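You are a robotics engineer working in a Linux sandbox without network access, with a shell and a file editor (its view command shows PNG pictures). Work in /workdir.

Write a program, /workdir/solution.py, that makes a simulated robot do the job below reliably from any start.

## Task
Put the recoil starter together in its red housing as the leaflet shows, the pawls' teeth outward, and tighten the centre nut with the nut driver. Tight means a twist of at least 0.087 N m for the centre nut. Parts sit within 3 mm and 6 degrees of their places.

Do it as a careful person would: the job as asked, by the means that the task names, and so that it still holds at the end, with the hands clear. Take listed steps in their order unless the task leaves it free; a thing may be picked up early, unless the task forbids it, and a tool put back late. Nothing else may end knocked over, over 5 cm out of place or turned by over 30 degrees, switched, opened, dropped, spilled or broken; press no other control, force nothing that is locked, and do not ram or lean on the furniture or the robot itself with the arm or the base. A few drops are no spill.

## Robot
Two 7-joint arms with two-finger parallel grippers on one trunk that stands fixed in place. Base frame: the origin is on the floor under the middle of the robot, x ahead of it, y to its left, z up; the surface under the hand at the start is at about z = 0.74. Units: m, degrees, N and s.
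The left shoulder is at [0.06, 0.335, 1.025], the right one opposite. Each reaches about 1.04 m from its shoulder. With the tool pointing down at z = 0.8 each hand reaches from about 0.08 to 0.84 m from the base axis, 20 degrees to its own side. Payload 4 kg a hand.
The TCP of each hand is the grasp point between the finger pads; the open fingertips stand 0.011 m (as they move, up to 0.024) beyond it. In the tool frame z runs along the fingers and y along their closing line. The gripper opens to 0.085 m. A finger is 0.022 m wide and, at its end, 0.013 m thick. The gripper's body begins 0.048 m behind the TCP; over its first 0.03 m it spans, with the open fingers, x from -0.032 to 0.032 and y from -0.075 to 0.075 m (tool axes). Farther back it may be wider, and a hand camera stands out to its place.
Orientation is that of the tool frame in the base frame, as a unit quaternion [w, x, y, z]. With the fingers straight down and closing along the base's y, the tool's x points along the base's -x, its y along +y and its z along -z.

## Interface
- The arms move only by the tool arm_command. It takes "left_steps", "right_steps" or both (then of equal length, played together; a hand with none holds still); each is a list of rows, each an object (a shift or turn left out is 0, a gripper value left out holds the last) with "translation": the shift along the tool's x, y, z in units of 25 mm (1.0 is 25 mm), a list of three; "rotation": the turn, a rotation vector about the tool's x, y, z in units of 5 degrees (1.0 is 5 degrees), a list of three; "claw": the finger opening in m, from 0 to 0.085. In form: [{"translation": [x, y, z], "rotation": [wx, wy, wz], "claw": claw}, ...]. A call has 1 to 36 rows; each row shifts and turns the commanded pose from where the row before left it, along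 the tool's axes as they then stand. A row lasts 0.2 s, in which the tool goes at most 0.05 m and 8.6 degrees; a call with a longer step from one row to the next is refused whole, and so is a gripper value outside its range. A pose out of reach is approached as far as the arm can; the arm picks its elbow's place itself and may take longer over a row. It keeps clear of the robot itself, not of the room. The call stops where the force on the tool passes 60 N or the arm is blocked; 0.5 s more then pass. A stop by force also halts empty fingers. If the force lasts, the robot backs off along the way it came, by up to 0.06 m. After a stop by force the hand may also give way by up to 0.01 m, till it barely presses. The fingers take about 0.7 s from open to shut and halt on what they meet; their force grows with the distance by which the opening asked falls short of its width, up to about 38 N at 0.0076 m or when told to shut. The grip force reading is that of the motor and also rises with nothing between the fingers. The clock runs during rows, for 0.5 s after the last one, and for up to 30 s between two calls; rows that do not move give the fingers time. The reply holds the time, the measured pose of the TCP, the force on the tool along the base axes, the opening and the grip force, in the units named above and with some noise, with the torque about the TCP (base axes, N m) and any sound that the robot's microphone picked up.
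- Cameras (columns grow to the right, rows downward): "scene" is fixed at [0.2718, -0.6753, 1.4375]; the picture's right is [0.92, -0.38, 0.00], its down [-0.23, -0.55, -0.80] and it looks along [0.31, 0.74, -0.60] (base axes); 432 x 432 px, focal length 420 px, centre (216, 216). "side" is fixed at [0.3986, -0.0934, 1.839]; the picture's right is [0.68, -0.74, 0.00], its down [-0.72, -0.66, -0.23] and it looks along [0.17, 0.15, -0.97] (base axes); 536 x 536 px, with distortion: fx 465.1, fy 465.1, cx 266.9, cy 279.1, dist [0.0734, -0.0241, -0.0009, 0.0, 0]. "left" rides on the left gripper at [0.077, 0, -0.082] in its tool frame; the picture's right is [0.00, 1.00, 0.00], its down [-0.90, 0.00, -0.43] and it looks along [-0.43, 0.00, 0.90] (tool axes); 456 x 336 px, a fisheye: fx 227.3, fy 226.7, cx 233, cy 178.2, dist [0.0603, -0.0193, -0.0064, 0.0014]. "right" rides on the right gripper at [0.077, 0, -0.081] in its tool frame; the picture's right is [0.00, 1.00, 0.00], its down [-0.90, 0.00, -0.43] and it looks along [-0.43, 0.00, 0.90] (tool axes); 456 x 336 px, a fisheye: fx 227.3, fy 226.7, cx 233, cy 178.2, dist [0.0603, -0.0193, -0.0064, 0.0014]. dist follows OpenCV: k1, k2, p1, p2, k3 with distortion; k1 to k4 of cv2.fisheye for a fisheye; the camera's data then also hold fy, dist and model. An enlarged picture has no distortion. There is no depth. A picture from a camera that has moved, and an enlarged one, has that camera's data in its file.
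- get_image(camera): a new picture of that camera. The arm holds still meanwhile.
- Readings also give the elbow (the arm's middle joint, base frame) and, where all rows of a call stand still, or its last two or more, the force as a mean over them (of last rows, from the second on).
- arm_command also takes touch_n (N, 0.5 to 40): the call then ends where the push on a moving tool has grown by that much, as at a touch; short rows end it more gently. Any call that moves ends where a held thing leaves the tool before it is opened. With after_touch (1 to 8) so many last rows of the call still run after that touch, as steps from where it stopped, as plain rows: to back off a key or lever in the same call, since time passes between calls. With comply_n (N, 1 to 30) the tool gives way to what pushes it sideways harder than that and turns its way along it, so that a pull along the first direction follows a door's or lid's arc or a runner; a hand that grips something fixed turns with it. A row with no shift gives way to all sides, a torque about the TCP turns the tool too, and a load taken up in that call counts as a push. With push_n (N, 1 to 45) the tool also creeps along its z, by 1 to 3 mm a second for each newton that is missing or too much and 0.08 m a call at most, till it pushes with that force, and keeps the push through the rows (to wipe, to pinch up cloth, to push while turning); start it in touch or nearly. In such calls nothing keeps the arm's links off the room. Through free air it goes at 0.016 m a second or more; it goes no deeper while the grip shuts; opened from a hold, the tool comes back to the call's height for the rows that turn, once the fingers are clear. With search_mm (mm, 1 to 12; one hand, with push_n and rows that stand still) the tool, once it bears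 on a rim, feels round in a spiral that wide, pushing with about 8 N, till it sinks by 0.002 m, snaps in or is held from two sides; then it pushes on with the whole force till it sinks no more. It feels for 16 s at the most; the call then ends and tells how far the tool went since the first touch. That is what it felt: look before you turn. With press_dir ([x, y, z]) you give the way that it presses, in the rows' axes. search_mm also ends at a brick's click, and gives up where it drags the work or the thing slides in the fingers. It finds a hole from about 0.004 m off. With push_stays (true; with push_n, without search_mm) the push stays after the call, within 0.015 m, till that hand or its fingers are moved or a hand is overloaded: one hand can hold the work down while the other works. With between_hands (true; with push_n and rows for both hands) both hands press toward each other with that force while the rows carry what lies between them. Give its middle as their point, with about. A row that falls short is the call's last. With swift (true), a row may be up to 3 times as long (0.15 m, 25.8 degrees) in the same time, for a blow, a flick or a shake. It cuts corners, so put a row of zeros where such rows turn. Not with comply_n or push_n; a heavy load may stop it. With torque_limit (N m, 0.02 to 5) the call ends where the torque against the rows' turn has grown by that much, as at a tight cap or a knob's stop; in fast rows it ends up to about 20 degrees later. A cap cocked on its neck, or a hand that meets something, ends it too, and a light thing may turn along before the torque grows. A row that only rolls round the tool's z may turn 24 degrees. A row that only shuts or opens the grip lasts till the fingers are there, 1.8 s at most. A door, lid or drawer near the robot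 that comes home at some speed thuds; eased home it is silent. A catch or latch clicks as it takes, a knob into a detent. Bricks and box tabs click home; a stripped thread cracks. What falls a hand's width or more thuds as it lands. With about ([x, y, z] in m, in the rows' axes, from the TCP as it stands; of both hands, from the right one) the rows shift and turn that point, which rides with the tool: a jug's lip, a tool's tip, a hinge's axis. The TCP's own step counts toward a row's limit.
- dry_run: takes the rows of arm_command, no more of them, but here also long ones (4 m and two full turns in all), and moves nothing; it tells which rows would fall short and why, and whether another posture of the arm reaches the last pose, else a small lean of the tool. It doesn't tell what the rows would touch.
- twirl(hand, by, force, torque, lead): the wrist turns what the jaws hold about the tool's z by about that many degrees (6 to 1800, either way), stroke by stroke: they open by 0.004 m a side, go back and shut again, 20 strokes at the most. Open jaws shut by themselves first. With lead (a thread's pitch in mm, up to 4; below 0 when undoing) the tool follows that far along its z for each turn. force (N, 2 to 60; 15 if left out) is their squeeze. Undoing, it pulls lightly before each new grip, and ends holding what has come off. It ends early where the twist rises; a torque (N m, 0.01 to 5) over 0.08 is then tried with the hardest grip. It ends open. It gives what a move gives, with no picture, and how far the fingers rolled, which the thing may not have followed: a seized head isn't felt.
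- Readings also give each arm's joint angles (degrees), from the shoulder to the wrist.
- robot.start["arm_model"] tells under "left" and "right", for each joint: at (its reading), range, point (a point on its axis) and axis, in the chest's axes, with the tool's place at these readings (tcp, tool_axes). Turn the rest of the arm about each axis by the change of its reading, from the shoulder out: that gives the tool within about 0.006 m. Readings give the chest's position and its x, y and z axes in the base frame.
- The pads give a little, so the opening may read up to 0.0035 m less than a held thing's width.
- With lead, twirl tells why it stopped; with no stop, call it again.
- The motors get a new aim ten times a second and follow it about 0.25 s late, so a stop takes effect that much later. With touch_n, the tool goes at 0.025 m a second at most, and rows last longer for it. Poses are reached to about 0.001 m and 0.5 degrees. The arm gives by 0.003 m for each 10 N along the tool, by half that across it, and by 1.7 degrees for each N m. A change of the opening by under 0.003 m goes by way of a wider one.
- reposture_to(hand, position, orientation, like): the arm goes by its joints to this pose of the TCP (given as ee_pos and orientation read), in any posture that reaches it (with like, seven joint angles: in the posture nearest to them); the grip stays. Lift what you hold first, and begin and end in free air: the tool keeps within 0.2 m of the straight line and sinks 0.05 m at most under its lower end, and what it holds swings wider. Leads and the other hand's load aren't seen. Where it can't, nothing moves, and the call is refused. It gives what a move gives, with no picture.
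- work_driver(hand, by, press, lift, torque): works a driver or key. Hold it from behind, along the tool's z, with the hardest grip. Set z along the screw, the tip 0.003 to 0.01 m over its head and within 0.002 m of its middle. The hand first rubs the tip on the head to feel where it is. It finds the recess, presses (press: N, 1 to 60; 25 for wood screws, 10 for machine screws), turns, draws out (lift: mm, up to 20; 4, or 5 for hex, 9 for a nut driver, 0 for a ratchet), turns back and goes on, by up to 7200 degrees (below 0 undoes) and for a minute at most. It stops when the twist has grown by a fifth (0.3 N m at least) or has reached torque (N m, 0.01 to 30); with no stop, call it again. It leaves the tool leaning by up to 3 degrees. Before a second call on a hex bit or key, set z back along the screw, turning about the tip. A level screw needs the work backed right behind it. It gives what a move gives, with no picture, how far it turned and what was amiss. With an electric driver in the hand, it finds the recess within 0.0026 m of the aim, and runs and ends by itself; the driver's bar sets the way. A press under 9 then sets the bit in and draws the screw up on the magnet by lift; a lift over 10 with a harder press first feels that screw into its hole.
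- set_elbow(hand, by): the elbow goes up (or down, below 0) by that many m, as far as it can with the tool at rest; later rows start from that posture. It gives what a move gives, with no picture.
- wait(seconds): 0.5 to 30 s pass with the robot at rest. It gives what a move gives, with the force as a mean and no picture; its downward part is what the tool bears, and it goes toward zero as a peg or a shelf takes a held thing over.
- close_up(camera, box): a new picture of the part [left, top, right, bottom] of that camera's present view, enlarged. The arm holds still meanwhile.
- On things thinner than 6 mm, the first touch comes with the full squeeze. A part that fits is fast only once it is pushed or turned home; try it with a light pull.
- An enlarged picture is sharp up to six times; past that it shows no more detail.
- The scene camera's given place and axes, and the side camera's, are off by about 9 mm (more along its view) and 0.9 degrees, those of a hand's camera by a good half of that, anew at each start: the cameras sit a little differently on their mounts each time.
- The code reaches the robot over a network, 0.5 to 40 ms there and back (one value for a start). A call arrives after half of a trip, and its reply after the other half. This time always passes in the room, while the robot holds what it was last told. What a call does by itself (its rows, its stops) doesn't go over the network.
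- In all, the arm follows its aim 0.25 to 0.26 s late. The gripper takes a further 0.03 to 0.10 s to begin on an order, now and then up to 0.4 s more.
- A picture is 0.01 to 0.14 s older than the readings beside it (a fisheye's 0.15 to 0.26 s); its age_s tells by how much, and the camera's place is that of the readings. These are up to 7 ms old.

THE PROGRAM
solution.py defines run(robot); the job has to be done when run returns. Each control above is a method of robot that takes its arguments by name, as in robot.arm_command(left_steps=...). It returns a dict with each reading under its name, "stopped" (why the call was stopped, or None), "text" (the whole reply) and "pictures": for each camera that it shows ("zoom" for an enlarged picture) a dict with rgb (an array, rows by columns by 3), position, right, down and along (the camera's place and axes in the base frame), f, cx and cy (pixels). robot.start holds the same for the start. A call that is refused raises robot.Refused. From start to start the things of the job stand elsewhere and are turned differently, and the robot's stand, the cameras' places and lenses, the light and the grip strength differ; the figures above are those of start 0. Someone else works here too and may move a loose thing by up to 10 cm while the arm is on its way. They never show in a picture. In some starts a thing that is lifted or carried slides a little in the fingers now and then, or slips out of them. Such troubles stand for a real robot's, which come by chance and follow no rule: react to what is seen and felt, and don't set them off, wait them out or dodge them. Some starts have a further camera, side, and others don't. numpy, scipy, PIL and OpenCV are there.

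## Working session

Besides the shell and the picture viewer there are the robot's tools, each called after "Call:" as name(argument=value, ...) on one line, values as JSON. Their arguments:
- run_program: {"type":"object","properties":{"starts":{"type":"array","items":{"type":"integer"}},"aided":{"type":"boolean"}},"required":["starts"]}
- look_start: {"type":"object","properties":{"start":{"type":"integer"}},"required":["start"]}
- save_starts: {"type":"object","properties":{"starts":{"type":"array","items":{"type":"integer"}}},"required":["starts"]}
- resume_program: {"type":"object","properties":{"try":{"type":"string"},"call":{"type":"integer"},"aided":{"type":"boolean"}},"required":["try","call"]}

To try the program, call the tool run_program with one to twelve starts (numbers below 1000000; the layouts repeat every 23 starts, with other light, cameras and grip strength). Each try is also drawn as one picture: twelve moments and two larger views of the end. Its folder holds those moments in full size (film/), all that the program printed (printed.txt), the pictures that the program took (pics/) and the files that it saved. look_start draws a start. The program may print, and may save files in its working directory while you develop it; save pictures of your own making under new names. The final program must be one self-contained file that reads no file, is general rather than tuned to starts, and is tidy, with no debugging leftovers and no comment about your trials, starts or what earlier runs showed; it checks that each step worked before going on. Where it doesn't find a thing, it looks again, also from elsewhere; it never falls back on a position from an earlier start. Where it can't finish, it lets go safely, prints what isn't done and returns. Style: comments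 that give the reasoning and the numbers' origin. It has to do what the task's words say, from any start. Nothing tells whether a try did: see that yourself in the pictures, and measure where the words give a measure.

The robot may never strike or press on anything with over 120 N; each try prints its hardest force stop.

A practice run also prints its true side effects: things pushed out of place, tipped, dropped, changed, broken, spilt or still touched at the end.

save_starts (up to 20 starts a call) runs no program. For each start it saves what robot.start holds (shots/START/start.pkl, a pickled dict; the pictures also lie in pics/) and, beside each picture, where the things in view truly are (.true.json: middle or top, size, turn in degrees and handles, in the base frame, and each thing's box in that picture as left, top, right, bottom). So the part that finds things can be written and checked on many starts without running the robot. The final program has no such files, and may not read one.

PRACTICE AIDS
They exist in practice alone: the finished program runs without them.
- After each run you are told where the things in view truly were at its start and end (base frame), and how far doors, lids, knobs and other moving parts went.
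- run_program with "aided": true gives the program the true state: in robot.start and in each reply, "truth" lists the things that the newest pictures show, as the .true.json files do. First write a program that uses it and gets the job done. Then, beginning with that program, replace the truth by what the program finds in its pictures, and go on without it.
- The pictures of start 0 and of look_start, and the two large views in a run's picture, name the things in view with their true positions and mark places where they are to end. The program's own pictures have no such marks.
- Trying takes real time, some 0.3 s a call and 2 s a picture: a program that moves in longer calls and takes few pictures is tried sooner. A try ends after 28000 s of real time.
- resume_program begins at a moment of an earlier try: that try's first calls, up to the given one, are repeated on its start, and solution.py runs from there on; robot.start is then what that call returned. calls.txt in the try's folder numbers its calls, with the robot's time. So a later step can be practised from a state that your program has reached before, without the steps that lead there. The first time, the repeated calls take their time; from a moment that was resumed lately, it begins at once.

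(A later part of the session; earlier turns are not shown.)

```bash
cd /workdir; cat src/e_bench.py src/f_plan.py
```

```text
# ------------------------------------------------------------------------------------------------- bench

class Thing:
    def __init__(self, shape, pose):
        self.shape, self.pose = shape, pose
        self.measured = False       # seen from close by, and not disturbed since
        self.seated = False

    @property
    def centre(self):
        return self.shape.centre(self.pose)

    @property
    def bottom(self):
        return self.shape.lowest(self.pose)

    @property
    def rest(self):
        return min(self.shape.rests, key=lambda rest: angle(self.pose[:3, :3] @ rest.down, -Z))

    def skin(self):
        return apply(self.pose, self.shape.skin)

    def distance(self, P):
        return self.shape.distance(apply(inv(self.pose), P))


class Bench:
    """What is known of the table and the things on it."""

    def __init__(self, housing_pose):
        self.housing = Thing(HOUSING, housing_pose)
        self.table = housing_pose[2, 3]
        self.things = [self.housing]

    def on_post(self, height):
        return apply(self.housing.pose, Z * height * MM)

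    def near(self, point, radius, ignore=None):
        return [thing for thing in self.things
                if thing is not ignore and flat_distance(thing.centre, point) < radius + thing.shape.radius]

    def support(self, point, ignore=None):
        """The height of the topmost thing under a point, and that thing (None for the table)."""
        plumb = np.array([*point[:2], self.table]) + np.outer(np.arange(0.1, 0, -0.25 * MM), Z)
        tops = [(plumb[thing.distance(plumb) < 1e-6, 2].max(initial=0), thing) for thing in self.near(point, 0, ignore)]
        return max([(self.table, None), *tops], key=lambda top: top[0])

    def room(self, thing, radius=0.05):
        """The gap between a thing and its nearest neighbour, below 0 where they cut into each other."""
        skin = thing.skin()
        gaps = [min(other.distance(skin).min(), thing.distance(other.skin()).min())
                for other in self.near(thing.centre, thing.shape.radius + radius, thing)]
        return min(gaps, default=radius)

    def is_clear(self, tool, boxes, gap, ignore=None):
        """Whether the gripper's boxes stay above everything, with a gap to every side."""
        corners = apply(tool, box_corners(boxes))
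        lows = corners[:, 2].reshape(-1, 8).min(1)
        shifts = gap * np.array([X, -X, Y, -Y])[:, None]
        for thing in self.near(tool[:3, 3], 0.2, ignore):
            skin = thing.skin()
            exposed = boxes[lows < skin[:, 2].max()]
            if len(exposed):
                skin = skin[(skin[:, 2] > lows.min()) & (np.abs(apply(inv(tool), skin)[:, :2]) < 0.12).all(1)]
                skin = skin[box_distance(apply(inv(tool), skin), exposed) < gap]
                if (thing.distance(corners + shifts).min() < 0
                        or (box_distance(apply(inv(tool), skin + shifts), exposed) < 0).any()):
                    return False
        return lows.min() > self.table

    def free_spots(self, thing):
        """Flat places on the table or the holder with room for a thing and for fingers all round it."""
        post = self.on_post(0)
        grid = post + np.array(list(itertools.product(np.arange(-0.11, 0.2, 0.01), np.arange(-0.45, 0.5, 0.01), [0])))
        edges = np.vstack([other.skin() for other in self.things if other is not thing])
        room = cKDTree(edges[:, :2]).query(grid[:, :2])[0]
        for spot in grid[(room > thing.shape.radius + 25 * MM) & (grid[:, 0] > post[0] - 0.13 + thing.shape.radius)]:
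            floor, support = self.support(spot, thing)
            if support is None or support.shape is HOLDER:
                yield np.array([*spot[:2], floor])

    def blockers(self, point, ignore=None):
        """What may hide the edges of a part that lies at a point."""
        return [(thing.shape, thing.pose) for thing in self.near(point, 0.04, ignore)
                if thing.shape not in (HOLDER, LEAFLET)]

    def identify(self, shape, views, guess, reach):
        """Looks for a part near a guess in a pair of close views. Returns (agreement, thing)."""
        blockers = self.blockers(guess)
        score, T = locate(shape, views, guess, self.support(guess)[0], reach, blockers)
        thing = Thing(shape, T)
        floor, support = self.support(thing.centre)
        down = T[:3, :3] @ thing.rest.down
        # Two views give the height only to a millimetre or two, so it is taken from what bears the part.
        if angle(down, -Z) < 10 and abs(thing.bottom - floor) < 5 * MM:
            sight = np.mean([view.eye for view in views], axis=0) - thing.centre
            point = thing.centre + sight / sight[2] * (floor - thing.bottom)
            T = fit(shape, shape.resting(swing(down, -Z) @ T[:3, :3], point, floor), views, LYING, blockers=blockers)
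            if agreement(shape, T, views, blockers) > 0.8 * score:
                thing.pose = T
        return score * (thing.bottom > floor - 3 * MM and self.is_plausible(thing, support)), thing

    def land(self, shape, T, eye):
        """Slides a sighted pose along the line of sight till it rests on something. None if no part lies so."""
        centre = shape.centre(T)
        for height in self.table + np.arange(66, -1, -2) * MM:
            point = centre + (eye - centre) / (eye[2] - centre[2]) * (height - shape.lowest(T))
            floor, support = self.support(point)
            if abs(floor - height) < 1.5 * MM:
                thing = Thing(shape, shape.resting(T[:3, :3], point, floor))
                return thing if self.is_plausible(thing, support) else None
        return None

    def is_plausible(self, thing, support):
        """Rules out the leaflet's drawings, the housing's screws, and the hubs and holes of other parts."""
        if thing.centre[0] < self.housing.centre[0] - 0.16:        # the table's edge lies 0.17 before the post
            return False
        if support is not None and (support.shape in (LEAFLET, DRIVER) or support.shape.radius < thing.shape.radius):
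            return False
        if any(flat_distance(thing.centre, other.centre) < max(6 * MM, thing.shape.radius / 2)
               for other in self.things if other.shape is not HOLDER):
            return False
        if thing.shape is not PAWL and any(flat_distance(thing.centre, screw) < 3.5 * MM
                                           for screw in apply(self.housing.pose, SCREWS)):
            return False
        return self.room(thing, 0) > -4 * MM

    def sightings(self, shape, views):
        """Things of this shape that the views may show, the likeliest first."""
        found = []
        for merit, T, view in sorted(self.spots(shape, views), key=lambda spot: -spot[0])[:60]:
            thing = self.land(shape, T, view.eye)
            if thing and all(flat_distance(thing.centre, other.centre) > shape.radius for other in found):
                thing.merit = merit
                found.append(thing)
        return found

    def spots(self, shape, views):
        tolerance = float(np.clip(0.06 * shape.radius, 0.8 * MM, 4 * MM))
        step = min(15, math.degrees(3 * tolerance / shape.radius))
        rotations = [R for rest in shape.rests for R in rest.rotations(step)]
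        around = np.round(regular(1.5 * min(shape.radius, 0.04) / tolerance, 32)).astype(int)
        for view in views:
            if shape is PAWL and is_warm(view.rgb).sum() < 50:
                continue
            known = [view.edges(thing.shape, thing.pose)[1:] for thing in self.things]
            known = [np.vstack(part) for part in zip(*known)]
            poses = [shape.resting(R, view.target, self.table + 6 * MM) for R in rotations]
            maps, shifts = search(shape, poses, view, view.radius, tolerance)
            best = maps.max(0)
            peaks = np.argwhere((best >= cv2.dilate(best, np.ones((9, 9), np.uint8))) & (best > 0.3))
            for peak in sorted(peaks, key=lambda peak: -best[tuple(peak)])[:5 if shape.radius > 0.025 else 80]:
                k = maps[:, peak[0], peak[1]].argmax()
                T = shifted(poses[k], shifts[tuple(peak)])
                # Long straight edges fit a shape just as well a little farther on; a real part does not.
                beside = maps[k][tuple(np.clip(peak + around, 0, len(best) - 1).T)].max()
                if shape is not PAWL or is_warm(lookup(view.rgb, view.project(PAWL.centre(T))[None, None]))[0, 0]:
                    yield novelty(shape, T, view, known, tolerance) - 0.4 * max(beside, 0), T, view

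    def add_leaflet(self, views):
        """Finds the leaflet, which stands behind the housing and faces the robot, by its lower edge."""
        foot = self.on_post(0) + 0.3 * X
        poses = [frame(turn(Z, yaw) @ turn(Y, -LEAFLET_SLOPE), foot) for yaw in range(-30, 31, 2)]
        searches = [search(LEAFLET, poses, view, 0.2, 4 * MM) for view in views]
        total = sum(maps for maps, _ in searches)
        k, i, j = np.unravel_index(total.argmax(), total.shape)
        if total[k, i, j] > 1:      # it shows in three or four views, with about 0.7 in each
            self.things.append(Thing(LEAFLET, shifted(poses[k], searches[0][1][i, j])))


# ---------------------------------------------------------------------------------------------- planning

TRAVEL_HEIGHT = (STUD_TOP + 15) * MM    # above the table, for the lowest point of a hand and its load
RELEASE_PLAY = 2.5 * MM                 # how far each finger opens to let go


class Grip:
    """A way for a hand to take a thing, and to let it go elsewhere."""

    def __init__(self, hand, thing, width, tool, hold, drop, play):
        self.hand, self.thing, self.width = hand, thing, width
        self.tool = tool        # the tool's pose as it takes the thing
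        self.hold = hold        # the thing's pose in the tool frame
        self.drop = drop        # how far the thing falls when it is let go, because the hand can go no lower
        self.play = play        # between the thing and each open finger
        self.goal = None        # where the thing is to end


def can_work(bench, hand, tool):
    """Whether a hand reaches a pose and the travelling height above it."""
    above = shifted(tool, Z * (bench.table + TRAVEL_HEIGHT + 35 * MM - tool[2, 3]))
    return hand.reaches(tool) and hand.reaches(above)


def placings(bench, thing, pinch, down, sunk, tilts, leans):
    """Where the pads can sit on a thing: (cost, tool, hold, drop), with the cost roughly in millimetres.

    The thing is to be set down with its own direction down pointing down, sunk into a pocket by so much.
    The tool tilts about its closing line and leans across it."""
    axis = thing.pose[:3, :3] @ pinch.axis
    if abs(axis[2]) > 0.3:
        return
    closing, own_middle = unit(axis * (1, 1, 0)), pinch.patch.mean(0)
    middle = apply(thing.pose, own_middle)
    beside = max(bench.support(middle + k * closing * (pinch.width / 2 + 4 * MM), thing)[0] for k in (1, -1))
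    floor = thing.bottom + pinch.ledge if pinch.ledge else min(beside, thing.bottom)
    gap = min(0.8 * MM, 0.12 * thing.shape.height)      # under the fingertips; thin parts leave less to spare
    pads = box_corners(gripper_boxes(pinch.width, 4 * MM)[[0, 1, 4, 5]])
    tip = tip_length(pinch.width)
    # The patch's middle lies u along the pads' width and v behind their ends.
    u, v = np.meshgrid(np.arange(-8, 9, 2) * MM, np.arange(-2, 12, 0.2) * MM, indexing='ij')
    spots = np.dstack([u, 0 * u, tip - v])
    for sign, tilt in itertools.product((1, -1), tilts):
        square = turn(Z, heading(sign * closing) - 90) @ DOWN @ turn(Y, tilt)
        held = square.T @ swing(axis, closing) @ thing.pose[:3, :3]       # the pads square the thing up
        up = -held @ down
        if angle(up, -Z) > 56:
            continue
        patch = (pinch.patch - own_middle) @ held.T
        depth = np.minimum(11 * MM - np.abs(u[..., None] + patch[:, 0]), v[..., None] - patch[:, 2])
        bite = np.clip(depth / (2 * MM), 0, 1).mean(2)
        underside = ((thing.shape.skin - own_middle) @ held.T @ up).min() + spots @ up
        drop = np.maximum(0, underside + max(sunk, pinch.ledge) + gap - (pads @ up).min())
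        cost = (10 * (1 - bite) + (1.2 * drop + 0.25 * np.abs(u) + 0.05 * v) / MM
                + 0.05 * abs(tilt) + 0.002 * (tilt ** 2 + angle(up, -Z) ** 2))
        for lean in leans:
            R = turn(np.cross(closing, Z), lean) @ square
            allowed = (middle[2] + (pads @ R[2]).min() - spots @ R[2] > floor + gap) & (bite > 0.2) & (drop < 4 * MM)
            costs = np.where(allowed, cost + 0.4 * abs(lean), np.inf)
            for i, j in enumerate(costs.argmin(1)):
                if allowed[i, j]:
                    yield (costs[i, j], frame(R, middle - R @ spots[i, j]),
                           frame(held, spots[i, j] - held @ own_middle), drop[i, j])


def grips(bench, hands, thing, pinches, *manner):
    """The ways in which a hand can take a thing without touching anything else, the best first."""
    options = []
    for pinch in pinches:
        for cost, tool, hold, drop in placings(bench, thing, pinch, *manner):
            for rank, hand in enumerate(hands):
                if np.linalg.norm(tool[:3, 3] - WRIST_TO_TCP * tool[:3, 2] - hand.shoulder) < ARM_REACH:
                    handicap = cost + rank + 0.005 * abs(hand.roll(tool) - 60)
                    options += [(handicap + extra, Grip(hand, thing, pinch.width, tool, hold, drop, play))
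                                for extra, play in ((0, 4 * MM), (3, 2 * MM))]
    for _, grip in sorted(options, key=lambda option: option[0])[:4000]:
        if (can_work(bench, grip.hand, grip.tool)
                and box_distance(apply(grip.hold, thing.shape.skin), gripper_boxes(grip.width + 2 * MM)).min() > 0
                and bench.is_clear(grip.tool, gripper_boxes(grip.width, grip.play), 0.75 * grip.play, thing)):
            yield grip


def choose_goal(bench, grip, goals, lifts=(0.0,), twist=0):
    """Gives a grip the goal that needs the least lift, and a roll nearest to twist. Tells whether there is one."""
    hand, boxes = grip.hand, gripper_boxes(grip.width, RELEASE_PLAY)
    tools = [tool for tool in (goal @ inv(grip.hold) for goal in goals) if can_work(bench, hand, tool)]
    tools.sort(key=lambda tool: abs(abs(hand.roll(tool) - hand.roll(grip.tool)) - twist))
    for lift, tool in itertools.product(lifts, tools):
        if bench.is_clear(shifted(tool, Z * (grip.drop + lift)), boxes, 1.5 * MM, grip.thing):
            grip.goal, grip.drop = tool @ grip.hold, grip.drop + lift
            return True
    return False


def plan_fitting(bench, hands, thing, goals):
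    """A grip that brings an upright part to one of its seats, or None."""
    shape = thing.shape
    tilts = [0] if shape in (NUT, PAWL) else [0, 8, -8, 16, -16, 24, -24]
    # The stud meets the palm before the two lowest parts are home, so they slide the last bit down the post.
    lifts = np.arange(14 if shape in (CASSETTE, BLUE_WASHER) else 1) * MM
    pinches = [pinch for pinch in shape.pinches if not pinch.rough]
    options = grips(bench, hands, thing, pinches, -Z, POCKET_DEPTH * MM * (shape is PAWL), tilts, [0])
    return next((grip for grip in itertools.islice(options, 300) if choose_goal(bench, grip, goals, lifts)), None)


def plan_move(bench, hands, thing, flip):
    """A grip that sets a thing down on a free spot, as it lies or turned onto its next side; or None."""
    shape, rest = thing.shape, thing.rest
    down, pinches = rest.down, shape.pinches
    if flip:
        axis = unit(np.cross(rest.down, rest.onto))
        down = turn(axis, angle(rest.down, rest.onto) - rest.short) @ rest.down
        pinches = [pinch for pinch in pinches if abs(pinch.axis @ axis) > 0.99]

    def strain(hand, point):        # with the fingers straight down, a hand reaches 0.70 from its shoulder
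        return max(0.0, flat_distance(hand.shoulder, point) - 0.67)

    def awkwardness(spot):
        fitting = min(strain(hand, spot) + 3 * strain(hand, bench.on_post(0)) for hand in hands)
        return flat_distance(spot, thing.centre) + 20 * (fitting + strain(grip.hand, spot))

    spots = list(bench.free_spots(thing))
    tilts = range(-56, 57, 7 if flip else 14)
    for grip in itertools.islice(grips(bench, hands, thing, pinches, down, 0, tilts, [0, 6, -6, 12, -12]), 60):
        for spot in sorted(spots, key=awkwardness)[:40:8]:
            goals = [shape.resting(turn(Z, yaw) @ swing(down, -Z), spot, spot[2]) for yaw in range(0, 360, 20)]
            if choose_goal(bench, grip, goals, twist=0 if flip else 40):       # its yaw may have been the hindrance
                return grip
    return None
```

```bash
cd /workdir; cat src/g_job.py src/h_driver.py
```

```text
# --------------------------------------------------------------------------------------- moving and finding

# The agreement that confirms a part. True ones gave from 0.52 (the nut on its side) to 0.96.
CONFIRMED = {NUT: 0.48, PAWL: 0.6, SPRING: 0.58}
CONFIRMED_OTHERWISE = 0.62


class Workshop:
    """Both hands at the bench: getting about, and finding and measuring things."""

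    def __init__(self, robot):
        self.link = Link(robot)
        self.hands = [Hand(self.link, 'right'), Hand(self.link, 'left')]       # the one over the table comes first
        self.bench = None
        self.wide_views, self.tiles = [], []

    # ---- getting about

    def parking(self, hand):
        point = np.array([0.42, hand.sign * 0.5, 1.05])
        return frame(hand.orientation(point, 40), point)

    def raised(self, hand, tool):
        """A pose lifted, if need be, till the hand and its load clear everything on the table."""
        if self.bench is None:
            return tool
        points = box_corners(gripper_boxes(0.02))
        if hand.grip:
            points = np.vstack([points, apply(hand.grip.hold, hand.grip.thing.shape.skin)])
        return shifted(tool, Z * max(0.0, self.bench.table + TRAVEL_HEIGHT - apply(tool, points)[:, 2].min()))

    def park(self, hand):
        hand.move(self.raised(hand, hand.aim), self.parking(hand))

    def travel(self, hand, tool, **options):
        """Up, across and down to a pose, once the other hand is out of the way."""
        if hand is not self.hands[0]:
            self.park(self.hands[0])
            self.hands.reverse()
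        hand.move(self.raised(hand, hand.aim), self.raised(hand, tool), tool, **options)

    def hand_for(self, point):
        if flat_distance(self.hands[0].shoulder, point) < 0.66:
            return self.hands[0]
        return min(self.hands, key=lambda hand: flat_distance(hand.shoulder, point))

    def go_and_look(self, hand, point, radius, distance, roll, **manner):
        tool = hand.viewpoint(point, distance, roll, **manner)
        if tool is None:
            raise Trouble('a place is out of the cameras\' reach')
        self.travel(hand, tool, opening=0.085, still=STILL_ROWS)
        return hand.look(point, radius)

    # ---- the housing and the cameras

    def find_housing(self):
        """Roughly the middle of the housing's floor: that of the largest red patch."""
        floor = 0.74 + SLOT_HEIGHT
        for x, y in ((0.55, 0.05), (0.55, -0.2), (0.55, 0.3), (0.7, 0.05)):
            point = np.array([x, y, floor])
            view = self.go_and_look(self.hand_for(point), point, None, 0.4, 40)
            red = cv2.morphologyEx(is_red(view.rgb).astype(np.uint8), cv2.MORPH_CLOSE, np.ones((5, 5), np.uint8))
            for blob in blobs(red)[:1]:
                middle = view.on_level(pixels(blob), floor + 10 * MM).mean(0)
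                if blob.sum() / view.scale(middle) ** 2 > 0.008:        # of its 0.021 square metres
                    return middle - 10 * MM * Z
        raise Trouble('the housing is not in sight')

    def calibrate(self):
        middle, sightings = self.find_housing(), []
        for hand in list(self.hands):
            seen = 0
            # Four good views, rolled and leaning differently, fix a camera's place to about 0.3 mm.
            for roll, lean, distance in ((20, 0, 0.26), (110, 25, 0.25), (200, 0, 0.25), (110, 0, 0.3),
                                         (60, 20, 0.26), (160, 20, 0.26), (20, 20, 0.3), (70, 0, 0.24)):
                view = self.go_and_look(hand, middle, 0.085, distance, roll, lean=lean, slant=20)
                slots = slot_pixels(view, middle)
                if slots:
                    sightings.append((hand, view, *slots))
                    middle, seen = slots[2], seen + 1
                if seen == 4:
                    break
            else:
                raise Trouble(f'the {hand.side} camera does not show the housing\'s slots')
        middle, slot_heading, miss = calibrate(sightings)
        if miss > 0.8:
            raise Trouble('the cameras do not agree on the housing')
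        views = [view for _, view, *_ in sightings]
        poses = [level(middle - SLOT_HEIGHT * Z, slot_heading - 10 + 20 * k) for k in range(18)]
        self.bench = Bench(max(poses, key=lambda T: agreement(HOUSING, T, views, tolerance=0.8 * MM)))

    # ---- the loose things

    def photograph(self, middle, lean):
        """Adds the views from one station: a wide one, and three enlarged tiles from front to back."""
        hand = next(hand for hand in self.hands if (hand.side == 'left') == (middle[1] > 0.08))
        roll = 90 - hand.sign * heading(hand.outward(middle))       # the picture's long side then lies along x
        view = self.go_and_look(hand, middle, None, 0.4, roll, slant=10, lean=lean)
        view.radius = 0.3
        self.wide_views.append(view)
        for ahead in (-0.175, 0, 0.175):
            self.tiles.append(hand.look(middle + ahead * X, 0.105))
            self.tiles[-1].radius = 0.115

    def survey(self, around=None, lean=0):
        """Photographs the table anew: all of it, or the strip round a point."""
        self.wide_views, self.tiles = [], []
        if around is None:
            strips = sorted(np.arange(-0.37, 0.54, 0.18), key=lambda y: -self.hands[0].sign * y)
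        else:
            strips = [around[1] - 0.08, around[1] + 0.08]
        for y in strips:
            self.photograph(np.array([self.bench.on_post(0)[0] + 0.04, y, self.bench.table]), lean)

    def close_pair(self, point, radius, roll, distance=0.24):
        hand = self.hand_for(point)
        return [self.go_and_look(hand, point, radius, distance, roll, aside=aside) for aside in (-14, 14)]

    def inspect(self, shape, guess, reach=12 * MM):
        """Measures a part near a guess and enters it on the bench. None if it is not there."""
        if shape in (DRIVER, HOLDER):
            raise AssertionError
        needed = CONFIRMED.get(shape, CONFIRMED_OTHERWISE)
        for roll in (15, 110):
            score, thing = self.bench.identify(shape, self.close_pair(guess, shape.radius + reach, roll), guess, reach)
            log('inspect', shape.name, round(score, 2), thing.centre, shape.rests.index(thing.rest))
            if score > needed:
                thing.measured = True
                self.bench.things.append(thing)
                return thing
            if score < 0.7 * needed:        # else glare or a wall may have spoilt this side's view
                break
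        return None

    def pick_out(self, shape, tries):
        """Finds one more thing of a shape in the latest survey, and enters it on the bench."""
        for thing in self.bench.sightings(shape, self.wide_views if shape.radius > 0.025 else self.tiles)[:tries]:
            if shape in (HOLDER, DRIVER):       # too large for one close view, but plain enough in the tiles
                tiles = [view for view in self.tiles if flat_distance(view.target, thing.centre) < 0.22]
                thing.pose = refine(shape, thing.pose, tiles, 12 * MM, 5)
                if agreement(shape, thing.pose, tiles) * len(tiles) > 0.7:
                    self.bench.things.append(thing)
                    return thing
            elif thing := self.inspect(shape, thing.centre):
                return thing
        return None

    def take_stock(self):
        """Finds everything. The large things go first, as their edges and holes look like the small ones."""
        self.survey()
        self.bench.add_leaflet(self.wide_views)
        for shape in (HOLDER, REEL, PLATE, CASSETTE, DRIVER, BLUE_WASHER, STEEL_WASHER, PAWL, PAWL, SPRING, NUT):
            self.pick_out(shape, tries=8)

    def find(self, shape):
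        """A loose thing of this shape, measured. Where it has gone, it is sought ever more widely."""
        loose = [thing for thing in self.bench.things if thing.shape is shape and not thing.seated]
        return self.measure(loose[0]) if loose else self.seek(shape)

    def measure(self, thing):
        if thing.measured:
            return thing
        self.bench.things.remove(thing)
        return self.inspect(thing.shape, thing.centre, 25 * MM) or self.seek(thing.shape, thing.centre)

    def seek(self, shape, last_seen=None):
        for around, lean in ([] if last_seen is None else [(last_seen, 0)]) + [(None, 0), (None, 15)]:
            self.survey(around, lean)
            thing = self.pick_out(shape, tries=4 if around is not None else 10)
            if thing:
                return thing
        raise GiveUp(f'the {shape.name} is nowhere to be seen')


# ------------------------------------------------------------------------------------------------ assembly

# The leaflet's order, with the height of each part's underside above the table (mm).
STACK = [(CASSETTE, 16), (BLUE_WASHER, 28), (REEL, 33), (PAWL, 57), (PAWL, 57), (SPRING, 63), (PLATE, 75),
         (STEEL_WASHER, 87), (NUT, STUD_TOP)]
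SQUEEZE = 8 * MM        # asking for this much less than a part's width gives the full grip


class Assembly(Workshop):
    """Picking, moving and fitting the parts."""

    def seated(self, shape):
        return [thing for thing in self.bench.things if thing.shape is shape and thing.seated]

    def seats(self, shape, height):
        """The poses in which a part may end."""
        if shape is PAWL:
            reel = self.seated(REEL)[0]
            pockets = [reel.pose @ level((0, 0, 0), yaw) @ level((POCKET_X * MM, 0, REEL.height - POCKET_DEPTH * MM))
                       for yaw in (0, 180)]
            return [T for T in pockets if all(flat_distance(T[:3, 3], pawl.centre) > 0.02 for pawl in self.seated(PAWL))]
        yaws = (90, 270) if shape is REEL else range(0, 360, 10)        # the reel's block lies along the board
        return [self.bench.housing.pose @ level(Z * height * MM, yaw) for yaw in yaws]

    # ---- one part in one hand

    def pick(self, grip):
        hand, thing, shape = grip.hand, grip.thing, grip.thing.shape
        opening = grip.width + 2 * grip.play
        # From 45 mm up the camera still sees past the fingers, and shows whether the thing has been moved.
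        self.travel(hand, shifted(grip.tool, 45 * MM * Z), opening=opening, still=STILL_ROWS)
        view = hand.look(thing.centre, shape.radius + 6 * MM)
        blockers = [(Fingers(opening), hand.pose), *self.bench.blockers(thing.centre, thing)]
        pose = fit(shape, thing.pose, [view], [MM, MM, *LYING[2:5], 2], MM, blockers)
        score = agreement(shape, pose, [view], blockers)
        log('hover', shape.name, round(score, 2), (shape.centre(pose) - thing.centre) * 1000)
        thing.measured = False
        if score < 0.6 * CONFIRMED.get(shape, CONFIRMED_OTHERWISE):
            raise Trouble(f'the {shape.name} is no longer where it was')
        target = grip.tool[:3, 3] + shape.centre(pose) - thing.centre
        thing.pose = pose
        hand.nudge(target + (shape.height + 8 * MM) * Z - hand.pose[:3, 3], shift=20 * MM)
        for height in (5 * MM, 0):
            if hand.nudge(target + height * Z - hand.pose[:3, 3], touch=4):
                if hand.pose[2, 3] - target[2] > 2 * MM:
                    raise Trouble(f'a finger met something beside the {shape.name}')
                hand.nudge(0.5 * MM * Z)
        # The pads centre and square the thing; along their faces it stays where it lay.
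        error = (target - hand.pose[:3, 3]) @ hand.pose[:3, :3]
        grip.hold = shifted(grip.hold, error * (1, 0, 1))
        hand.set_opening(grip.width - SQUEEZE)
        log('grip', shape.name, error * 1000, round((hand.opening - grip.width) * 1000, 1))
        if not -5 * MM < hand.opening - grip.width < 2 * MM or hand.opening < 1.5 * MM:
            raise Trouble(f'the fingers did not close on the {shape.name} as planned')
        hand.grip = grip
        self.bench.things.remove(thing)

    def bring(self, grip, height):
        """Holds the part some height over its goal, after a look at how it now sits in the fingers."""
        hand, shape = grip.hand, grip.thing.shape
        above = shifted(grip.goal, height * Z)
        self.travel(hand, above @ inv(grip.hold), still=STILL_ROWS)
        expected = hand.pose @ grip.hold
        view = hand.look(shape.centre(expected), shape.radius + 8 * MM)
        blockers = [(Fingers(grip.width), hand.pose)]
        # A part may slide along the pads or swing about the closing line, but hardly moves otherwise.
        pose = fit(shape, expected, [view], [0.7 * MM, 0.3 * MM, 1.5 * MM, 1, 5, 2], 1.5 * MM, blockers, hand.pose[:3, :3])
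        score = agreement(shape, pose, [view], blockers)
        change = inv(hand.pose) @ pose
        log('inhand', shape.name, round(score, 2), (shape.centre(change) - shape.centre(grip.hold)) * 1000,
            rotvec(change[:3, :3] @ grip.hold[:3, :3].T))
        if score < 0.3:
            raise Trouble(f'the {shape.name} has shifted in the fingers')
        grip.hold = change
        hand.move(above @ inv(grip.hold))

    def height_left(self, grip):
        """How far the held part still is above its goal."""
        return (grip.hand.pose @ grip.hold)[2, 3] - grip.goal[2, 3]

    def lower(self, grip, height, touch):
        """Takes the held part to some height over its goal. Tells whether it touched on the way."""
        hand = grip.hand
        return hand.nudge(grip.goal[:3, 3] + height * Z - (hand.pose @ grip.hold)[:3, 3], touch)

    def let_go(self, hand):
        """Opens the fingers a little and draws the hand straight up. The part is entered where it was left."""
        grip, hand.grip = hand.grip, None
        grip.thing.pose = hand.pose @ grip.hold
        self.bench.things.append(grip.thing)
        hand.set_opening(grip.width + 2 * RELEASE_PLAY)
        hand.move(self.raised(hand, shifted(hand.aim, 20 * MM * Z)))

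    def relocate(self, thing, flip):
        """Sets a part down on a free spot, turned onto its next side or not. Tells whether it could."""
        grip = plan_move(self.bench, self.hands, thing, flip)
        if grip is None:
            return False
        self.pick(grip)
        self.bring(grip, 15 * MM)
        if self.lower(grip, grip.drop, touch=3):
            grip.hand.nudge(0.5 * MM * Z)
        self.let_go(grip.hand)
        return True

    def insert(self, grip):
        """Lowers the held part over the stud and the post, or into its pocket."""
        hand, shape, seat = grip.hand, grip.thing.shape, grip.goal[2, 3]
        if shape is PAWL:
            mouths = [POCKET_DEPTH * MM]
        else:
            mouths = [self.bench.on_post(top)[2] - seat for top in (STUD_TOP, POST_TOP)]
        self.bring(grip, mouths[0] + 8 * MM)
        heights = [mouth + above * MM for mouth in mouths for above in (4, 1.5) if mouth > -MM]
        for height in [height for height in heights if height > grip.drop] + [grip.drop]:
            if self.lower(grip, height, touch=6):
                break
        log('insert', shape.name, round(self.height_left(grip) * 1000, 1), round(grip.drop * 1000, 1), hand.force,
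            (hand.pose @ grip.hold)[:2, 3] * 1000 - grip.goal[:2, 3] * 1000)
        if self.height_left(grip) > grip.drop + 2.5 * MM:
            raise Trouble(f'the {shape.name} does not go in')

    def check_seat(self, thing, goal):
        """Looks at a part in its seat from two sides."""
        shape = thing.shape
        views = self.close_pair(shape.centre(goal), shape.radius + 8 * MM, 15)
        blockers = [(other.shape, other.pose) for other in self.bench.near(goal[:3, 3], 0.02, thing)]
        pose = fit(shape, goal, views, [1.5 * MM, 1.5 * MM, 3 * MM, 3, 3, 5], 2 * MM, blockers)
        score = agreement(shape, pose, views, blockers)
        miss, tilt = pose[:3, 3] - goal[:3, 3], angle(pose[:3, 2], Z)
        log('seat', shape.name, round(score, 2), miss * 1000, round(tilt, 1), round(heading(pose[:3, 0]) - heading(goal[:3, 0]), 1))
        if score > 0.5 and np.abs(miss).max() < 2.5 * MM and tilt < 5:
            thing.seated, thing.pose = True, level([*pose[:2, 3], goal[2, 3]], heading(pose[:3, 0]))
        return thing.seated

    def in_the_way(self, part):
        """Loose things that lie in the housing or on a part."""
        return [thing for thing in self.bench.things if thing.shape.pinches and not thing.seated and thing is not part
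                and (flat_distance(thing.centre, self.bench.on_post(0)) < 0.08
                     or self.bench.support(thing.centre, thing)[1] is part)]

    def advance(self, shape, height):
        """Takes the next step toward fitting a part. Tells whether the part is now in its seat."""
        part = self.find(shape)
        for thing in self.in_the_way(part)[:1] or ([part] if part.rest.onto is not None else []):
            thing = self.measure(thing)
            if not (thing.rest.onto is not None and self.relocate(thing, True) or self.relocate(thing, False)):
                raise Trouble(f'the fingers find no room round the {thing.shape.name}')
            return False
        grip = plan_fitting(self.bench, self.hands, part, self.seats(shape, height))
        if grip is None:
            if not self.relocate(part, False):
                raise Trouble(f'the fingers find no room round the {shape.name}')
            return False
        self.pick(grip)
        self.insert(grip)
        if shape is NUT:
            return self.start_nut(grip)
        self.let_go(grip.hand)
        if not self.check_seat(part, grip.goal):
            raise Trouble(f'the {shape.name} is not in its seat')
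        return True


# ---------------------------------------------------------------------------------------------- the driver

def on_handle(z, fingers, camera, width, bite):
    """A hand's pose in the driver's frame, with the handle's axis at z lying bite behind the fingertips."""
    R = np.c_[camera, np.cross(fingers, camera), fingers]
    return frame(R, z * MM * Z - fingers * (tip_length(width * MM) - bite * MM))


# A driver that lies on the table cannot be taken from behind, as the wrist would be in the table. The working
# hand takes it at a slant and hangs it upright; the helper holds its neck while the first hand takes it anew.
SLANTED = on_handle(195, unit(X - Z), unit(-X - Z), 34, 6.5)
BY_THE_NECK = on_handle(141, -X, Z, 27, 15)
FROM_BEHIND = on_handle(200, -Z, -X, 34, 23)
```

```bash
cd /workdir; cat build.py dev/harness.py dev/r1.py dev/r2.py dev/r7.py dev/r8.py dev/r9.py
```

```text
import glob, sys
extra = sys.argv[1:]
src = ''.join(open(f).read() for f in sorted(glob.glob('/workdir/src/*.py')))
open('/workdir/dev/sol.py', 'w').write(src.rstrip() + '\n')
open('/workdir/solution.py', 'w').write(src.rstrip() + '\n' + ''.join('\n\n' + open(f).read() for f in extra))
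import pickle, os, glob, time
np.set_printoptions(suppress=True, linewidth=200, precision=2)
def log(*a):
    print('[%d %.0f]' % (CALLS[0], JOB[0].link.readings['t'] if JOB else 0), *[np.round(x, 4).tolist() if isinstance(x, np.ndarray) and np.abs(x).max() < 1.2 and x.shape == (3,) and x[2] > .7 else x for x in a], flush=True)
CALLS, JOB = [0], []
_call = Link.call
def _counted(self, control, **k):
    CALLS[0] += 1
    r = _call(self, control, **k)
    if r.get('stopped') and 'as much as was asked' not in r['stopped']: log('STOPPED', control, r['stopped'])
    return r
Link.call = _counted
SH = {v.name: v for v in list(globals().values()) if isinstance(v, Shape)}
TRUE = {'holder': HOLDER, 'reel': REEL, 'plate': PLATE, 'cassette': CASSETTE, 'blue': BLUE_WASHER, 'steel': STEEL_WASHER, 'pawl': PAWL, 'friction': SPRING, 'centre nut': NUT, 'driver': DRIVER}
def save(job, tag):
    st = dict(things=[(t.shape.name, t.pose, t.measured, t.seated) for t in job.bench.things], hands={h.side: (h.mount, h.camera_turn, h.aim, h.lens, h.shoulder) for h in job.hands}, first=job.hands[0].side, calls=CALLS[0])
    pickle.dump(st, open(f'state_{CALLS[0]}.pkl', 'wb')); log('SAVED', tag)
def restore(cls, robot, path, call=None):
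    st = pickle.load(open(path, 'rb'))
    job = cls.__new__(cls); job.link = Link(robot); job.hands = []; job.wide_views, job.tiles = [], []
    for side in (st['first'], 'left' if st['first'] == 'right' else 'right'):
        h = Hand.__new__(Hand); h.link, h.side, h.sign, h.grip = job.link, side, 1 if side == 'left' else -1, None
        h.mount, h.camera_turn, h.aim, h.lens, h.shoulder = st['hands'][side]; job.hands.append(h)
    job.bench = Bench(st['things'][0][1])
    for n, T, m, s in st['things'][1:]:
        t = Thing(SH[n], T); t.measured, t.seated = m, s; job.bench.things.append(t)
    CALLS[0] = call or st['calls']; JOB.append(job)
    if call:
        for h in job.hands: h.aim = h.pose
    return job
def stock_from_truth(job):
    truth = {}
    for t in job.link.robot.start['truth']: truth[(t['name'], tuple(t['centre']))] = t
    for h in job.hands: job.park(h)
    for t in job.link.robot.get_image(camera='scene').get('truth', []): truth[(t['name'], tuple(t['centre']))] = t
    CALLS[0] += 1
    B = job.bench
    for t in truth.values():
        if 'leaflet' in t['name']:
            R = turn(Z, t['yaw'] + 90); B.things.append(Thing(LEAFLET, frame(R @ turn(Y, -60), np.array([*t['centre'][:2], B.table]) - R @ X * 0.094)))
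    for name, shape in TRUE.items():
        for t in truth.values():
            if name not in t['name']: continue
            c = np.array(t['centre'])
            if shape is HOLDER: th = Thing(shape, shape.resting(turn(Z, t['yaw']), c, B.table))
            elif shape is DRIVER: th = Thing(shape, shape.resting(turn(Z, t['yaw'] + 180) @ swing(shape.rests[0].down, -Z), c, B.table))
            else: th = Thing(shape, shape.resting(np.eye(3), c, t['foot_top_z'][0]))
            B.things.append(th)
    for th in list(B.things):
        if th.shape in (PAWL, SPRING, NUT): job.measure(th)
def tail(r):
    return {k: v for k, v in r.items() if not k.startswith(('left_', 'right_', 'chest')) and k not in ('t', 'text', 'truth', 'pictures') and v is not None}
def true(r, name):
    return [(t['centre'], t['yaw'], t.get('tilt'), t['foot_top_z']) for t in r.get('truth', []) if name in t['name']]

DUMP = []
def dump():
    for t in DUMP:
        for v in t[3]: v.fields = {}
    pickle.dump([(a, b, c, [v.__dict__ for v in d], [(f.boxes, p) for f, p in e if isinstance(f, Fingers)]) for a, b, c, d, e in DUMP], open('dump.pkl', 'wb'))
def run(robot):
    job = Assembly(robot); JOB.append(job)
    for h in job.hands: h.unwind(job.parking(h)); log(h.side, job.link.readings[h.side + '_joint angles'])
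    job.calibrate(); log('housing', job.bench.on_post(0), heading(job.bench.housing.pose[:3, 0]))
    stock_from_truth(job); save(job, 'stock')
    for shape, height in STACK[:-1]:
        for k in range(5):
            if job.advance(shape, height): break
        save(job, shape.name)
def run(robot):
    job = restore(Assembly, robot, '/workdir/runs/009_start0/state_213.pkl')
    nut = job.inspect(NUT, np.array([0.77, -0.126, 0.742]))
    def start_nut(grip):
        h = grip.hand
        job.lower(grip, -4 * MM, touch=2); log('nut down', job.height_left(grip) * 1000, h.force)
        for k in range(2):
            r = job.link.call('twirl', hand=h.side, by=360, force=15, lead=1.0)
            log(r['text'][:330]); log('left', job.height_left(grip) * 1000, h.opening, h.roll(h.pose))
        h.aim = h.pose
        job.let_go(h)
        job.check_seat(grip.thing, shifted(grip.goal, -3 * MM * Z))
        return True
    job.start_nut = start_nut
    for k in range(5):
        if job.advance(NUT, STUD_TOP): break
    save(job, 'nut')
def run(robot):
    job = restore(Assembly, robot, '/workdir/runs/010_start0/state_254.pkl', 263)
    B, link = job.bench, job.link
    W, H = sorted(job.hands, key=lambda h: h.side)
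    H.nudge(.03 * Z)
    top = B.on_post(STUD_TOP); az = heading(top - W.shoulder)
    views = job.close_pair(top - 4 * MM * Z, 14 * MM, 15)
    nutT = max((fit(NUT, level(top - 7 * MM * Z, a), views, [.5 * MM, .5 * MM, MM, .03, .03, 10]) for a in range(0, 60, 15)), key=lambda T: agreement(NUT, T, views))
    log('nut', (nutT[:3, 3] - top) * 1e3, heading(nutT[:3, 0]), agreement(NUT, nutT, views))
    drv = Thing(DRIVER, DRIVER.resting(turn(Z, -102 + 180) @ swing(DRIVER.rests[0].down, -Z), np.array([0.726, 0.018, 0.755]), B.table)); B.things.append(drv)
    def look(h, T):
        return h.look(apply(T, 115 * MM * Z), 0.135)
    def measure(tag, T, views, blockers, slack=[2 * MM] * 3 + [2, 2, .01]):
        T2 = fit(DRIVER, T, views, slack, 2.5 * MM, blockers)
        d = inv(T) @ T2
        log(tag, [round(agreement(DRIVER, T2, [v], blockers), 2) for v in views], 'tip', d[:3, 3] * 1e3, 'handle', (apply(d, .14 * Z) - .14 * Z) * 1e3)
        DUMP.append((tag, T, T2, views, blockers)); return T2
    R = turn(Z, -8) @ turn(Y, 25)
    G = on_handle(139, R @ X, R @ -Z, 28, 5.5)
    T = drv.pose @ G; log(W.reaches(T), apply(T, box_corners(gripper_boxes(.028, .003)))[:, 2].min() - B.table)
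    job.travel(W, shifted(T, .06 * Z), opening=.046, still=3)
    v = look(W, drv.pose); drv.pose = home = measure('lying', drv.pose, [v], [(Fingers(.046), W.pose)], LYING)
    T = drv.pose @ G
    W.move(shifted(T, .02 * Z)); log(W.nudge(T[:3, 3] - W.pose[:3, 3], touch=5)); W.set_opening(0); log(W.opening)
    holdW = inv(W.pose) @ drv.pose
    W.move(shifted(W.aim, .02 * Z), shift=.01)
    W.move(shifted(W.aim, .22 * Z)); log(W.opening)
    tip = top + 12 * MM * Z
    U = level(tip, az + 60)
    T1 = U @ inv(holdW)
    W.move(shifted(T1, .03 * Z), T1, still=3); log(link.readings['left_joint angles'], W.opening)
    Hv = level(tip, 270) @ BY_THE_NECK @ frame(p=(-.07, 0, -.14))
    H.move(Hv, still=3)
    D = W.pose @ holdW
    D = measure('upright', D, [look(W, U), look(H, U), H.look(D[:3, 3], .025)], [(Fingers(.028), W.pose), (Fingers(.085), H.pose)])
    holdW = inv(W.pose) @ D
    dump(); pickle.dump((holdW, home, nutT), open('hold.pkl', 'wb')); save(job, 'driver')
def run(robot):
    job = restore(Assembly, robot, '/workdir/runs/025_start0/state_282.pkl')
    B, link = job.bench, job.link
    W, H = sorted(job.hands, key=lambda h: h.side)
    holdW, home, nutT = pickle.load(open('/workdir/runs/025_start0/hold.pkl', 'rb'))
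    top = B.on_post(STUD_TOP); az = heading(top - W.shoulder)
    ntop = np.array([*nutT[:2, 3], nutT[2, 3] + 5.4 * MM])
    log(W.opening)
    def tip(): return ((W.pose @ holdW)[:3, 3] - ntop) * 1e3
    def remeasure():
        nonlocal holdW
        link.call('wait', seconds=.5)
        D = W.pose @ holdW
        views = [h.look(apply(D, 115 * MM * Z), 0.135) for h in (W, H)] + [H.look(D[:3, 3], .025)]; bl = [(Fingers(.028), W.pose), (Fingers(.085), H.pose)]
        D2 = fit(DRIVER, D, views, [2 * MM] * 3 + [1, 1, .01], 1.5 * MM, bl); log('tip', (inv(D) @ D2)[:3, 3] * 1e3, [round(agreement(DRIVER, D2, [v], bl), 2) for v in views], W.opening)
        holdW = inv(W.pose) @ D2
    def pose(yaw, u, lean, off, z):
        d = turn(Z, u) @ X
        return frame(turn(np.cross(Z, d), lean) @ turn(Z, yaw), np.array([*(ntop + off * MM * d)[:2], z])) @ inv(holdW)
    def press(keys, n):
        z = (W.pose @ holdW)[2, 3]; prev = W.pose; rows = []
        for s in np.arange(1, n + 1) / n:
            T = pose(*(np.array(keys[0]) * (1 - s) + np.array(keys[1]) * s), z)
            st = inv(prev) @ T; prev = T
            rows.append({'translation': (st[:3, 3] / 0.025).tolist(), 'rotation': (rotvec(st[:3, :3]) / 5).tolist()})
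        r = W.command(rows, push_n=3, press_dir=(-holdW[:3, 2]).tolist())
        return np.round(tip(), 1).tolist()
    for trial in range(8):
        yaw = az + 85 - 7 * trial; u = yaw + 60
        W.move(level(ntop + 5 * MM * Z, yaw) @ inv(holdW)); remeasure()
        W.move(pose(yaw, u, 5, 1.3, ntop[2] + 4 * MM))
        d = turn(Z, u) @ X
        W.nudge(1.3 * MM * d + 1.5 * MM * Z - tip() * MM); W.nudge(1.3 * MM * d - 2 * MM * Z - tip() * MM, touch=3)
        K = [(yaw, u, 5, 1.3), (yaw, u, 5, 1.3), (yaw - 8, u, 5, -1.8), (yaw - 16, u, 0, -1.5), (yaw - 20, u, 0, 0)]
        out = [np.round(tip(), 1).tolist()]
        for a, b, n in zip(K, K[1:], (3, 8, 8, 4)):
            out.append(press((a, b), n))
            if out[-1][2] < -3: break
        log('trial', trial, 'IN' if out[-1][2] < -3 else '--', out)
        W.aim = W.pose; W.nudge((5 - tip()[2]) * MM * Z)
        log([true(r, n)[0][1] for r in [link.call('get_image', camera='scene')] for n in ('centre nut', 'steel', 'reel') if true(r, n)])
    pickle.dump((holdW, home, nutT), open('hold.pkl', 'wb')); save(job, 'driver')
def run(robot):
    job = restore(Assembly, robot, '/workdir/runs/028_start0/state_384.pkl')
    B, link = job.bench, job.link
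    W, H = sorted(job.hands, key=lambda h: h.side)
    holdW, home, nutT = pickle.load(open('/workdir/runs/028_start0/hold.pkl', 'rb'))
    top = B.on_post(STUD_TOP); az = heading(top - W.shoulder)
    ntop = np.array([*nutT[:2, 3], nutT[2, 3] + 5.4 * MM])
    log(W.opening)
    def tip(): return ((W.pose @ holdW)[:3, 3] - ntop) * 1e3
    def remeasure():
        nonlocal holdW
        link.call('wait', seconds=.5)
        D = W.pose @ holdW
        views = [h.look(apply(D, 115 * MM * Z), 0.135) for h in (W, H)] + [H.look(D[:3, 3], .025)]; bl = [(Fingers(.028), W.pose), (Fingers(.085), H.pose)]
        D2 = fit(DRIVER, D, views, [2 * MM] * 3 + [1, 1, .01], 1.5 * MM, bl); log('tip', (inv(D) @ D2)[:3, 3] * 1e3, [round(agreement(DRIVER, D2, [v], bl), 2) for v in views], W.opening)
        holdW = inv(W.pose) @ D2
    def pose(yaw, u, lean, off, z):
        d = turn(Z, u) @ X
        return frame(turn(np.cross(Z, d), lean) @ turn(Z, yaw), np.array([*(ntop + off * MM * d)[:2], z])) @ inv(holdW)
    def press(keys, n):
        z = (W.pose @ holdW)[2, 3]; prev = W.pose; rows = []
        for s in np.arange(1, n + 1) / n:
            T = pose(*(np.array(keys[0]) * (1 - s) + np.array(keys[1]) * s), z)
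            st = inv(prev) @ T; prev = T
            rows.append({'translation': (st[:3, 3] / 0.025).tolist(), 'rotation': (rotvec(st[:3, :3]) / 5).tolist()})
        r = W.command(rows, push_n=3, press_dir=(-holdW[:3, 2]).tolist())
        return np.round(tip(), 1).tolist()
    for trial in range(7):
        yaw = az + 90; u = yaw + 60
        W.move(level(ntop + 5 * MM * Z, yaw) @ inv(holdW)); remeasure()
        W.move(pose(yaw, u, 5, 1.3, ntop[2] + 4 * MM))
        d = turn(Z, u) @ X
        W.nudge(1.3 * MM * d + 1.5 * MM * Z - tip() * MM); W.nudge(1.3 * MM * d - 2 * MM * Z - tip() * MM, touch=3)
        K = [(yaw, u, 5, 1.3), (yaw, u, 5, 1.3), (yaw - 8, u, 5, -1.8), (yaw - 16, u, 0, -1.5), (yaw - 20, u, 0, 0)]
        out = [np.round(tip(), 1).tolist()]
        for a, b, n in zip(K, K[1:], (3, 8, 8, 4)):
            out.append(press((a, b), n))
            if out[-1][2] < -3: break
        log('trial', trial, 'IN' if out[-1][2] < -3 else '--', out)
        W.aim = W.pose; big = False
        if out[-1][2] < -3:
            z = (W.pose @ holdW)[2, 3] + .8 * MM; y = heading((W.pose @ holdW)[:3, 0]); res = []
            while y > az + 18 and not big:
                y -= 12
                W.move(pose(y, 0, 0, 0, z), shift=MM, still=2); r = link.readings
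                Ms = [np.array(r['left_moment'])] + [np.array(link.call('wait', seconds=.5)['left_moment']) for _ in range(2)]
                M = np.mean(Ms, 0)[2] + np.cross(W.pose[:3, 3] - top, W.force)[2]
                res.append((round(y - az), round(M, 3), round(tip()[2], 1))); big = M > .45
            log(res, W.force, np.mean(Ms, 0), W.opening)
            W.move(pose(y + 4, 0, 0, 0, z))
        W.nudge((5 - tip()[2]) * MM * Z)
        log([(true(r, n)[0][1], true(r, n)[0][0][2]) for r in [link.call('get_image', camera='scene')] for n in ('centre nut', 'steel', 'reel') if true(r, n)])
        if big: break
    pickle.dump((holdW, home, nutT), open('hold.pkl', 'wb')); save(job, 'driver')
```

```bash
cd /workdir; sed -n 250,275p runs/024_start0/calls.txt | cut -c1-200; cat runs/024_start0/printed.txt | cut -c1-420 | head -40; cat dev/r6.py | head -30
```

```text
250 431.8 s arm_command
251 439.4 s arm_command
252 439.4 s close_up
253 441.4 s arm_command
254 446.1 s close_up
255 450.0 s arm_command
256 451.4 s arm_command
257 452.3 s arm_command
258 487.3 s twirl
259 487.3 s get_image
260 517.3 s twirl
261 517.4 s get_image
262 547.4 s twirl
263 547.4 s get_image
264 593.8 s twirl
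265 593.8 s get_image
266 654.4 s twirl
267 654.5 s get_image
268 656.6 s arm_command
[258 487] {'fingers rolled': 360.0, 'strokes': 5} [ 0.02  0.13 -1.73] 0.015 334.17272345279406
[259 487] [[([0.555, 0.05, 0.834], -86.0, 0, [0.831, 0.836])], [([0.555, 0.049, 0.828], -54.0, 0, [0.827, 0.829])], [([0.555, 0.049, 0.821], -90.0, 0, [0.815, 0.827])], [([0.555, 0.05, 0.788], 90.0, 0, [0.773, 0.803])]]
[260 517] {'fingers rolled': 360.0, 'strokes': 3} [-0.08 -0.17 -2.83] 0.016 334.1457905789013
[261 517] [[([0.555, 0.05, 0.833], -86.0, 0, [0.83, 0.835])], [([0.555, 0.049, 0.828], -54.0, 0, [0.827, 0.829])], [([0.555, 0.049, 0.821], -90.0, 0, [0.815, 0.827])], [([0.555, 0.05, 0.788], 90.0, 0, [0.773, 0.803])]]
[262 547] {'fingers rolled': 360.0, 'strokes': 3} [ 0.22  0.43 -4.23] 0.016 334.34939850467646
[263 547] [[([0.555, 0.05, 0.832], -86.0, 0, [0.829, 0.834])], [([0.555, 0.049, 0.828], -54.0, 0, [0.827, 0.829])], [([0.555, 0.049, 0.821], -90.0, 0, [0.815, 0.827])], [([0.555, 0.05, 0.788], 90.0, 0, [0.773, 0.803])]]
[264 594] {'fingers rolled': 360.0, 'strokes': 6} [-0.28  0.03 -5.23] 0.0165 332.9683617565487
[265 594] [[([0.555, 0.05, 0.831], -142.0, 0, [0.828, 0.833])], [([0.555, 0.05, 0.827], -63.0, 0, [0.826, 0.828])], [([0.555, 0.049, 0.82], -98.0, 0, [0.814, 0.826])], [([0.555, 0.05, 0.788], 87.0, 0, [0.773, 0.803])]]
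[266 654] STOPPED twirl it turns too hard, or the strokes slip, at about 0.37 N m
[266 654] {'stopped': 'it turns too hard, or the strokes slip, at about 0.37 N m', 'fingers rolled': 244.0, 'strokes': 8} [-0.38 -0.07 -5.73] 0.0165 216.45214416111844
[267 654] [[([0.555, 0.05, 0.83], 153.0, 0, [0.828, 0.833])], [([0.555, 0.05, 0.827], -67.0, 0, [0.826, 0.828])], [([0.555, 0.05, 0.82], -102.0, 0, [0.814, 0.826])], [([0.555, 0.051, 0.788], 85.0, 0, [0.772, 0.803])]]
[268 657] SAVED snug
def run(robot):
    job = restore(Assembly, robot, '/workdir/runs/017_start0/state_296.pkl')
    B, link = job.bench, job.link
    W, H = sorted(job.hands, key=lambda h: h.side)
    holdW, home = pickle.load(open('/workdir/runs/016_start0/hold.pkl', 'rb'))
    tip = B.on_post(STUD_TOP + 5)
    DUMP = []
    def state(tag, r):
        D = W.pose @ holdW
        log(tag, tail(r), (D[:3, 3] - B.on_post(STUD_TOP)) * 1e3, angle(D[:3, 2], Z), W.roll(W.pose), r['left_contact_force'], r['left_moment'], W.opening)
    Hv = level(tip + .03 * Z, -90) @ BY_THE_NECK @ frame(p=(-.06, 0, -.16))
    H.move(Hv, still=3)
    for k, tq in enumerate((.15, .15, .15)):
        link.call('wait', seconds=.5)
        T = W.pose @ holdW
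        views = [W.look(apply(T, 115 * MM * Z), 0.135), H.look(apply(T, 115 * MM * Z), 0.135)]; bl = [(Fingers(.034), W.pose), (Fingers(.06), H.pose)]
        D = fit(DRIVER, T, views, [4 * MM] * 3 + [3, 3, 3], 5 * MM, bl); DUMP.append(('k', T, D, views, bl))
        holdW = inv(W.pose) @ D; log('hold', holdW[:3, 3] * 1e3, holdW[:3, 2] * 57.3, [round(agreement(DRIVER, D, [v], bl), 2) for v in views])
        R = W.orientation(tip, 170)
        R = swing(R @ holdW[:3, 2], Z) @ R
        T = frame(R, tip - R @ holdW[:3, 3])
        W.move(shifted(T, .02 * Z)); W.nudge(T[:3, 3] - W.pose[:3, 3])
        r = link.call('work_driver', hand='left', by=1800, press=10, lift=9, torque=tq); state('work', r)
        if k == 0: print(r['text'][:1500])
        W.aim = W.pose; W.nudge(.02 * Z); log(true(link.call('get_image', camera='scene'), 'centre nut'))
    for t in DUMP:
        for v in t[3]: v.fields = {}
    pickle.dump([(a, b, c, [v.__dict__ for v in d], [(f.boxes, p) for f, p in e]) for a, b, c, d, e in DUMP], open('dump.pkl', 'wb'))
    pickle.dump((holdW, home), open('hold.pkl', 'wb'));     save(job, 'worked')
```

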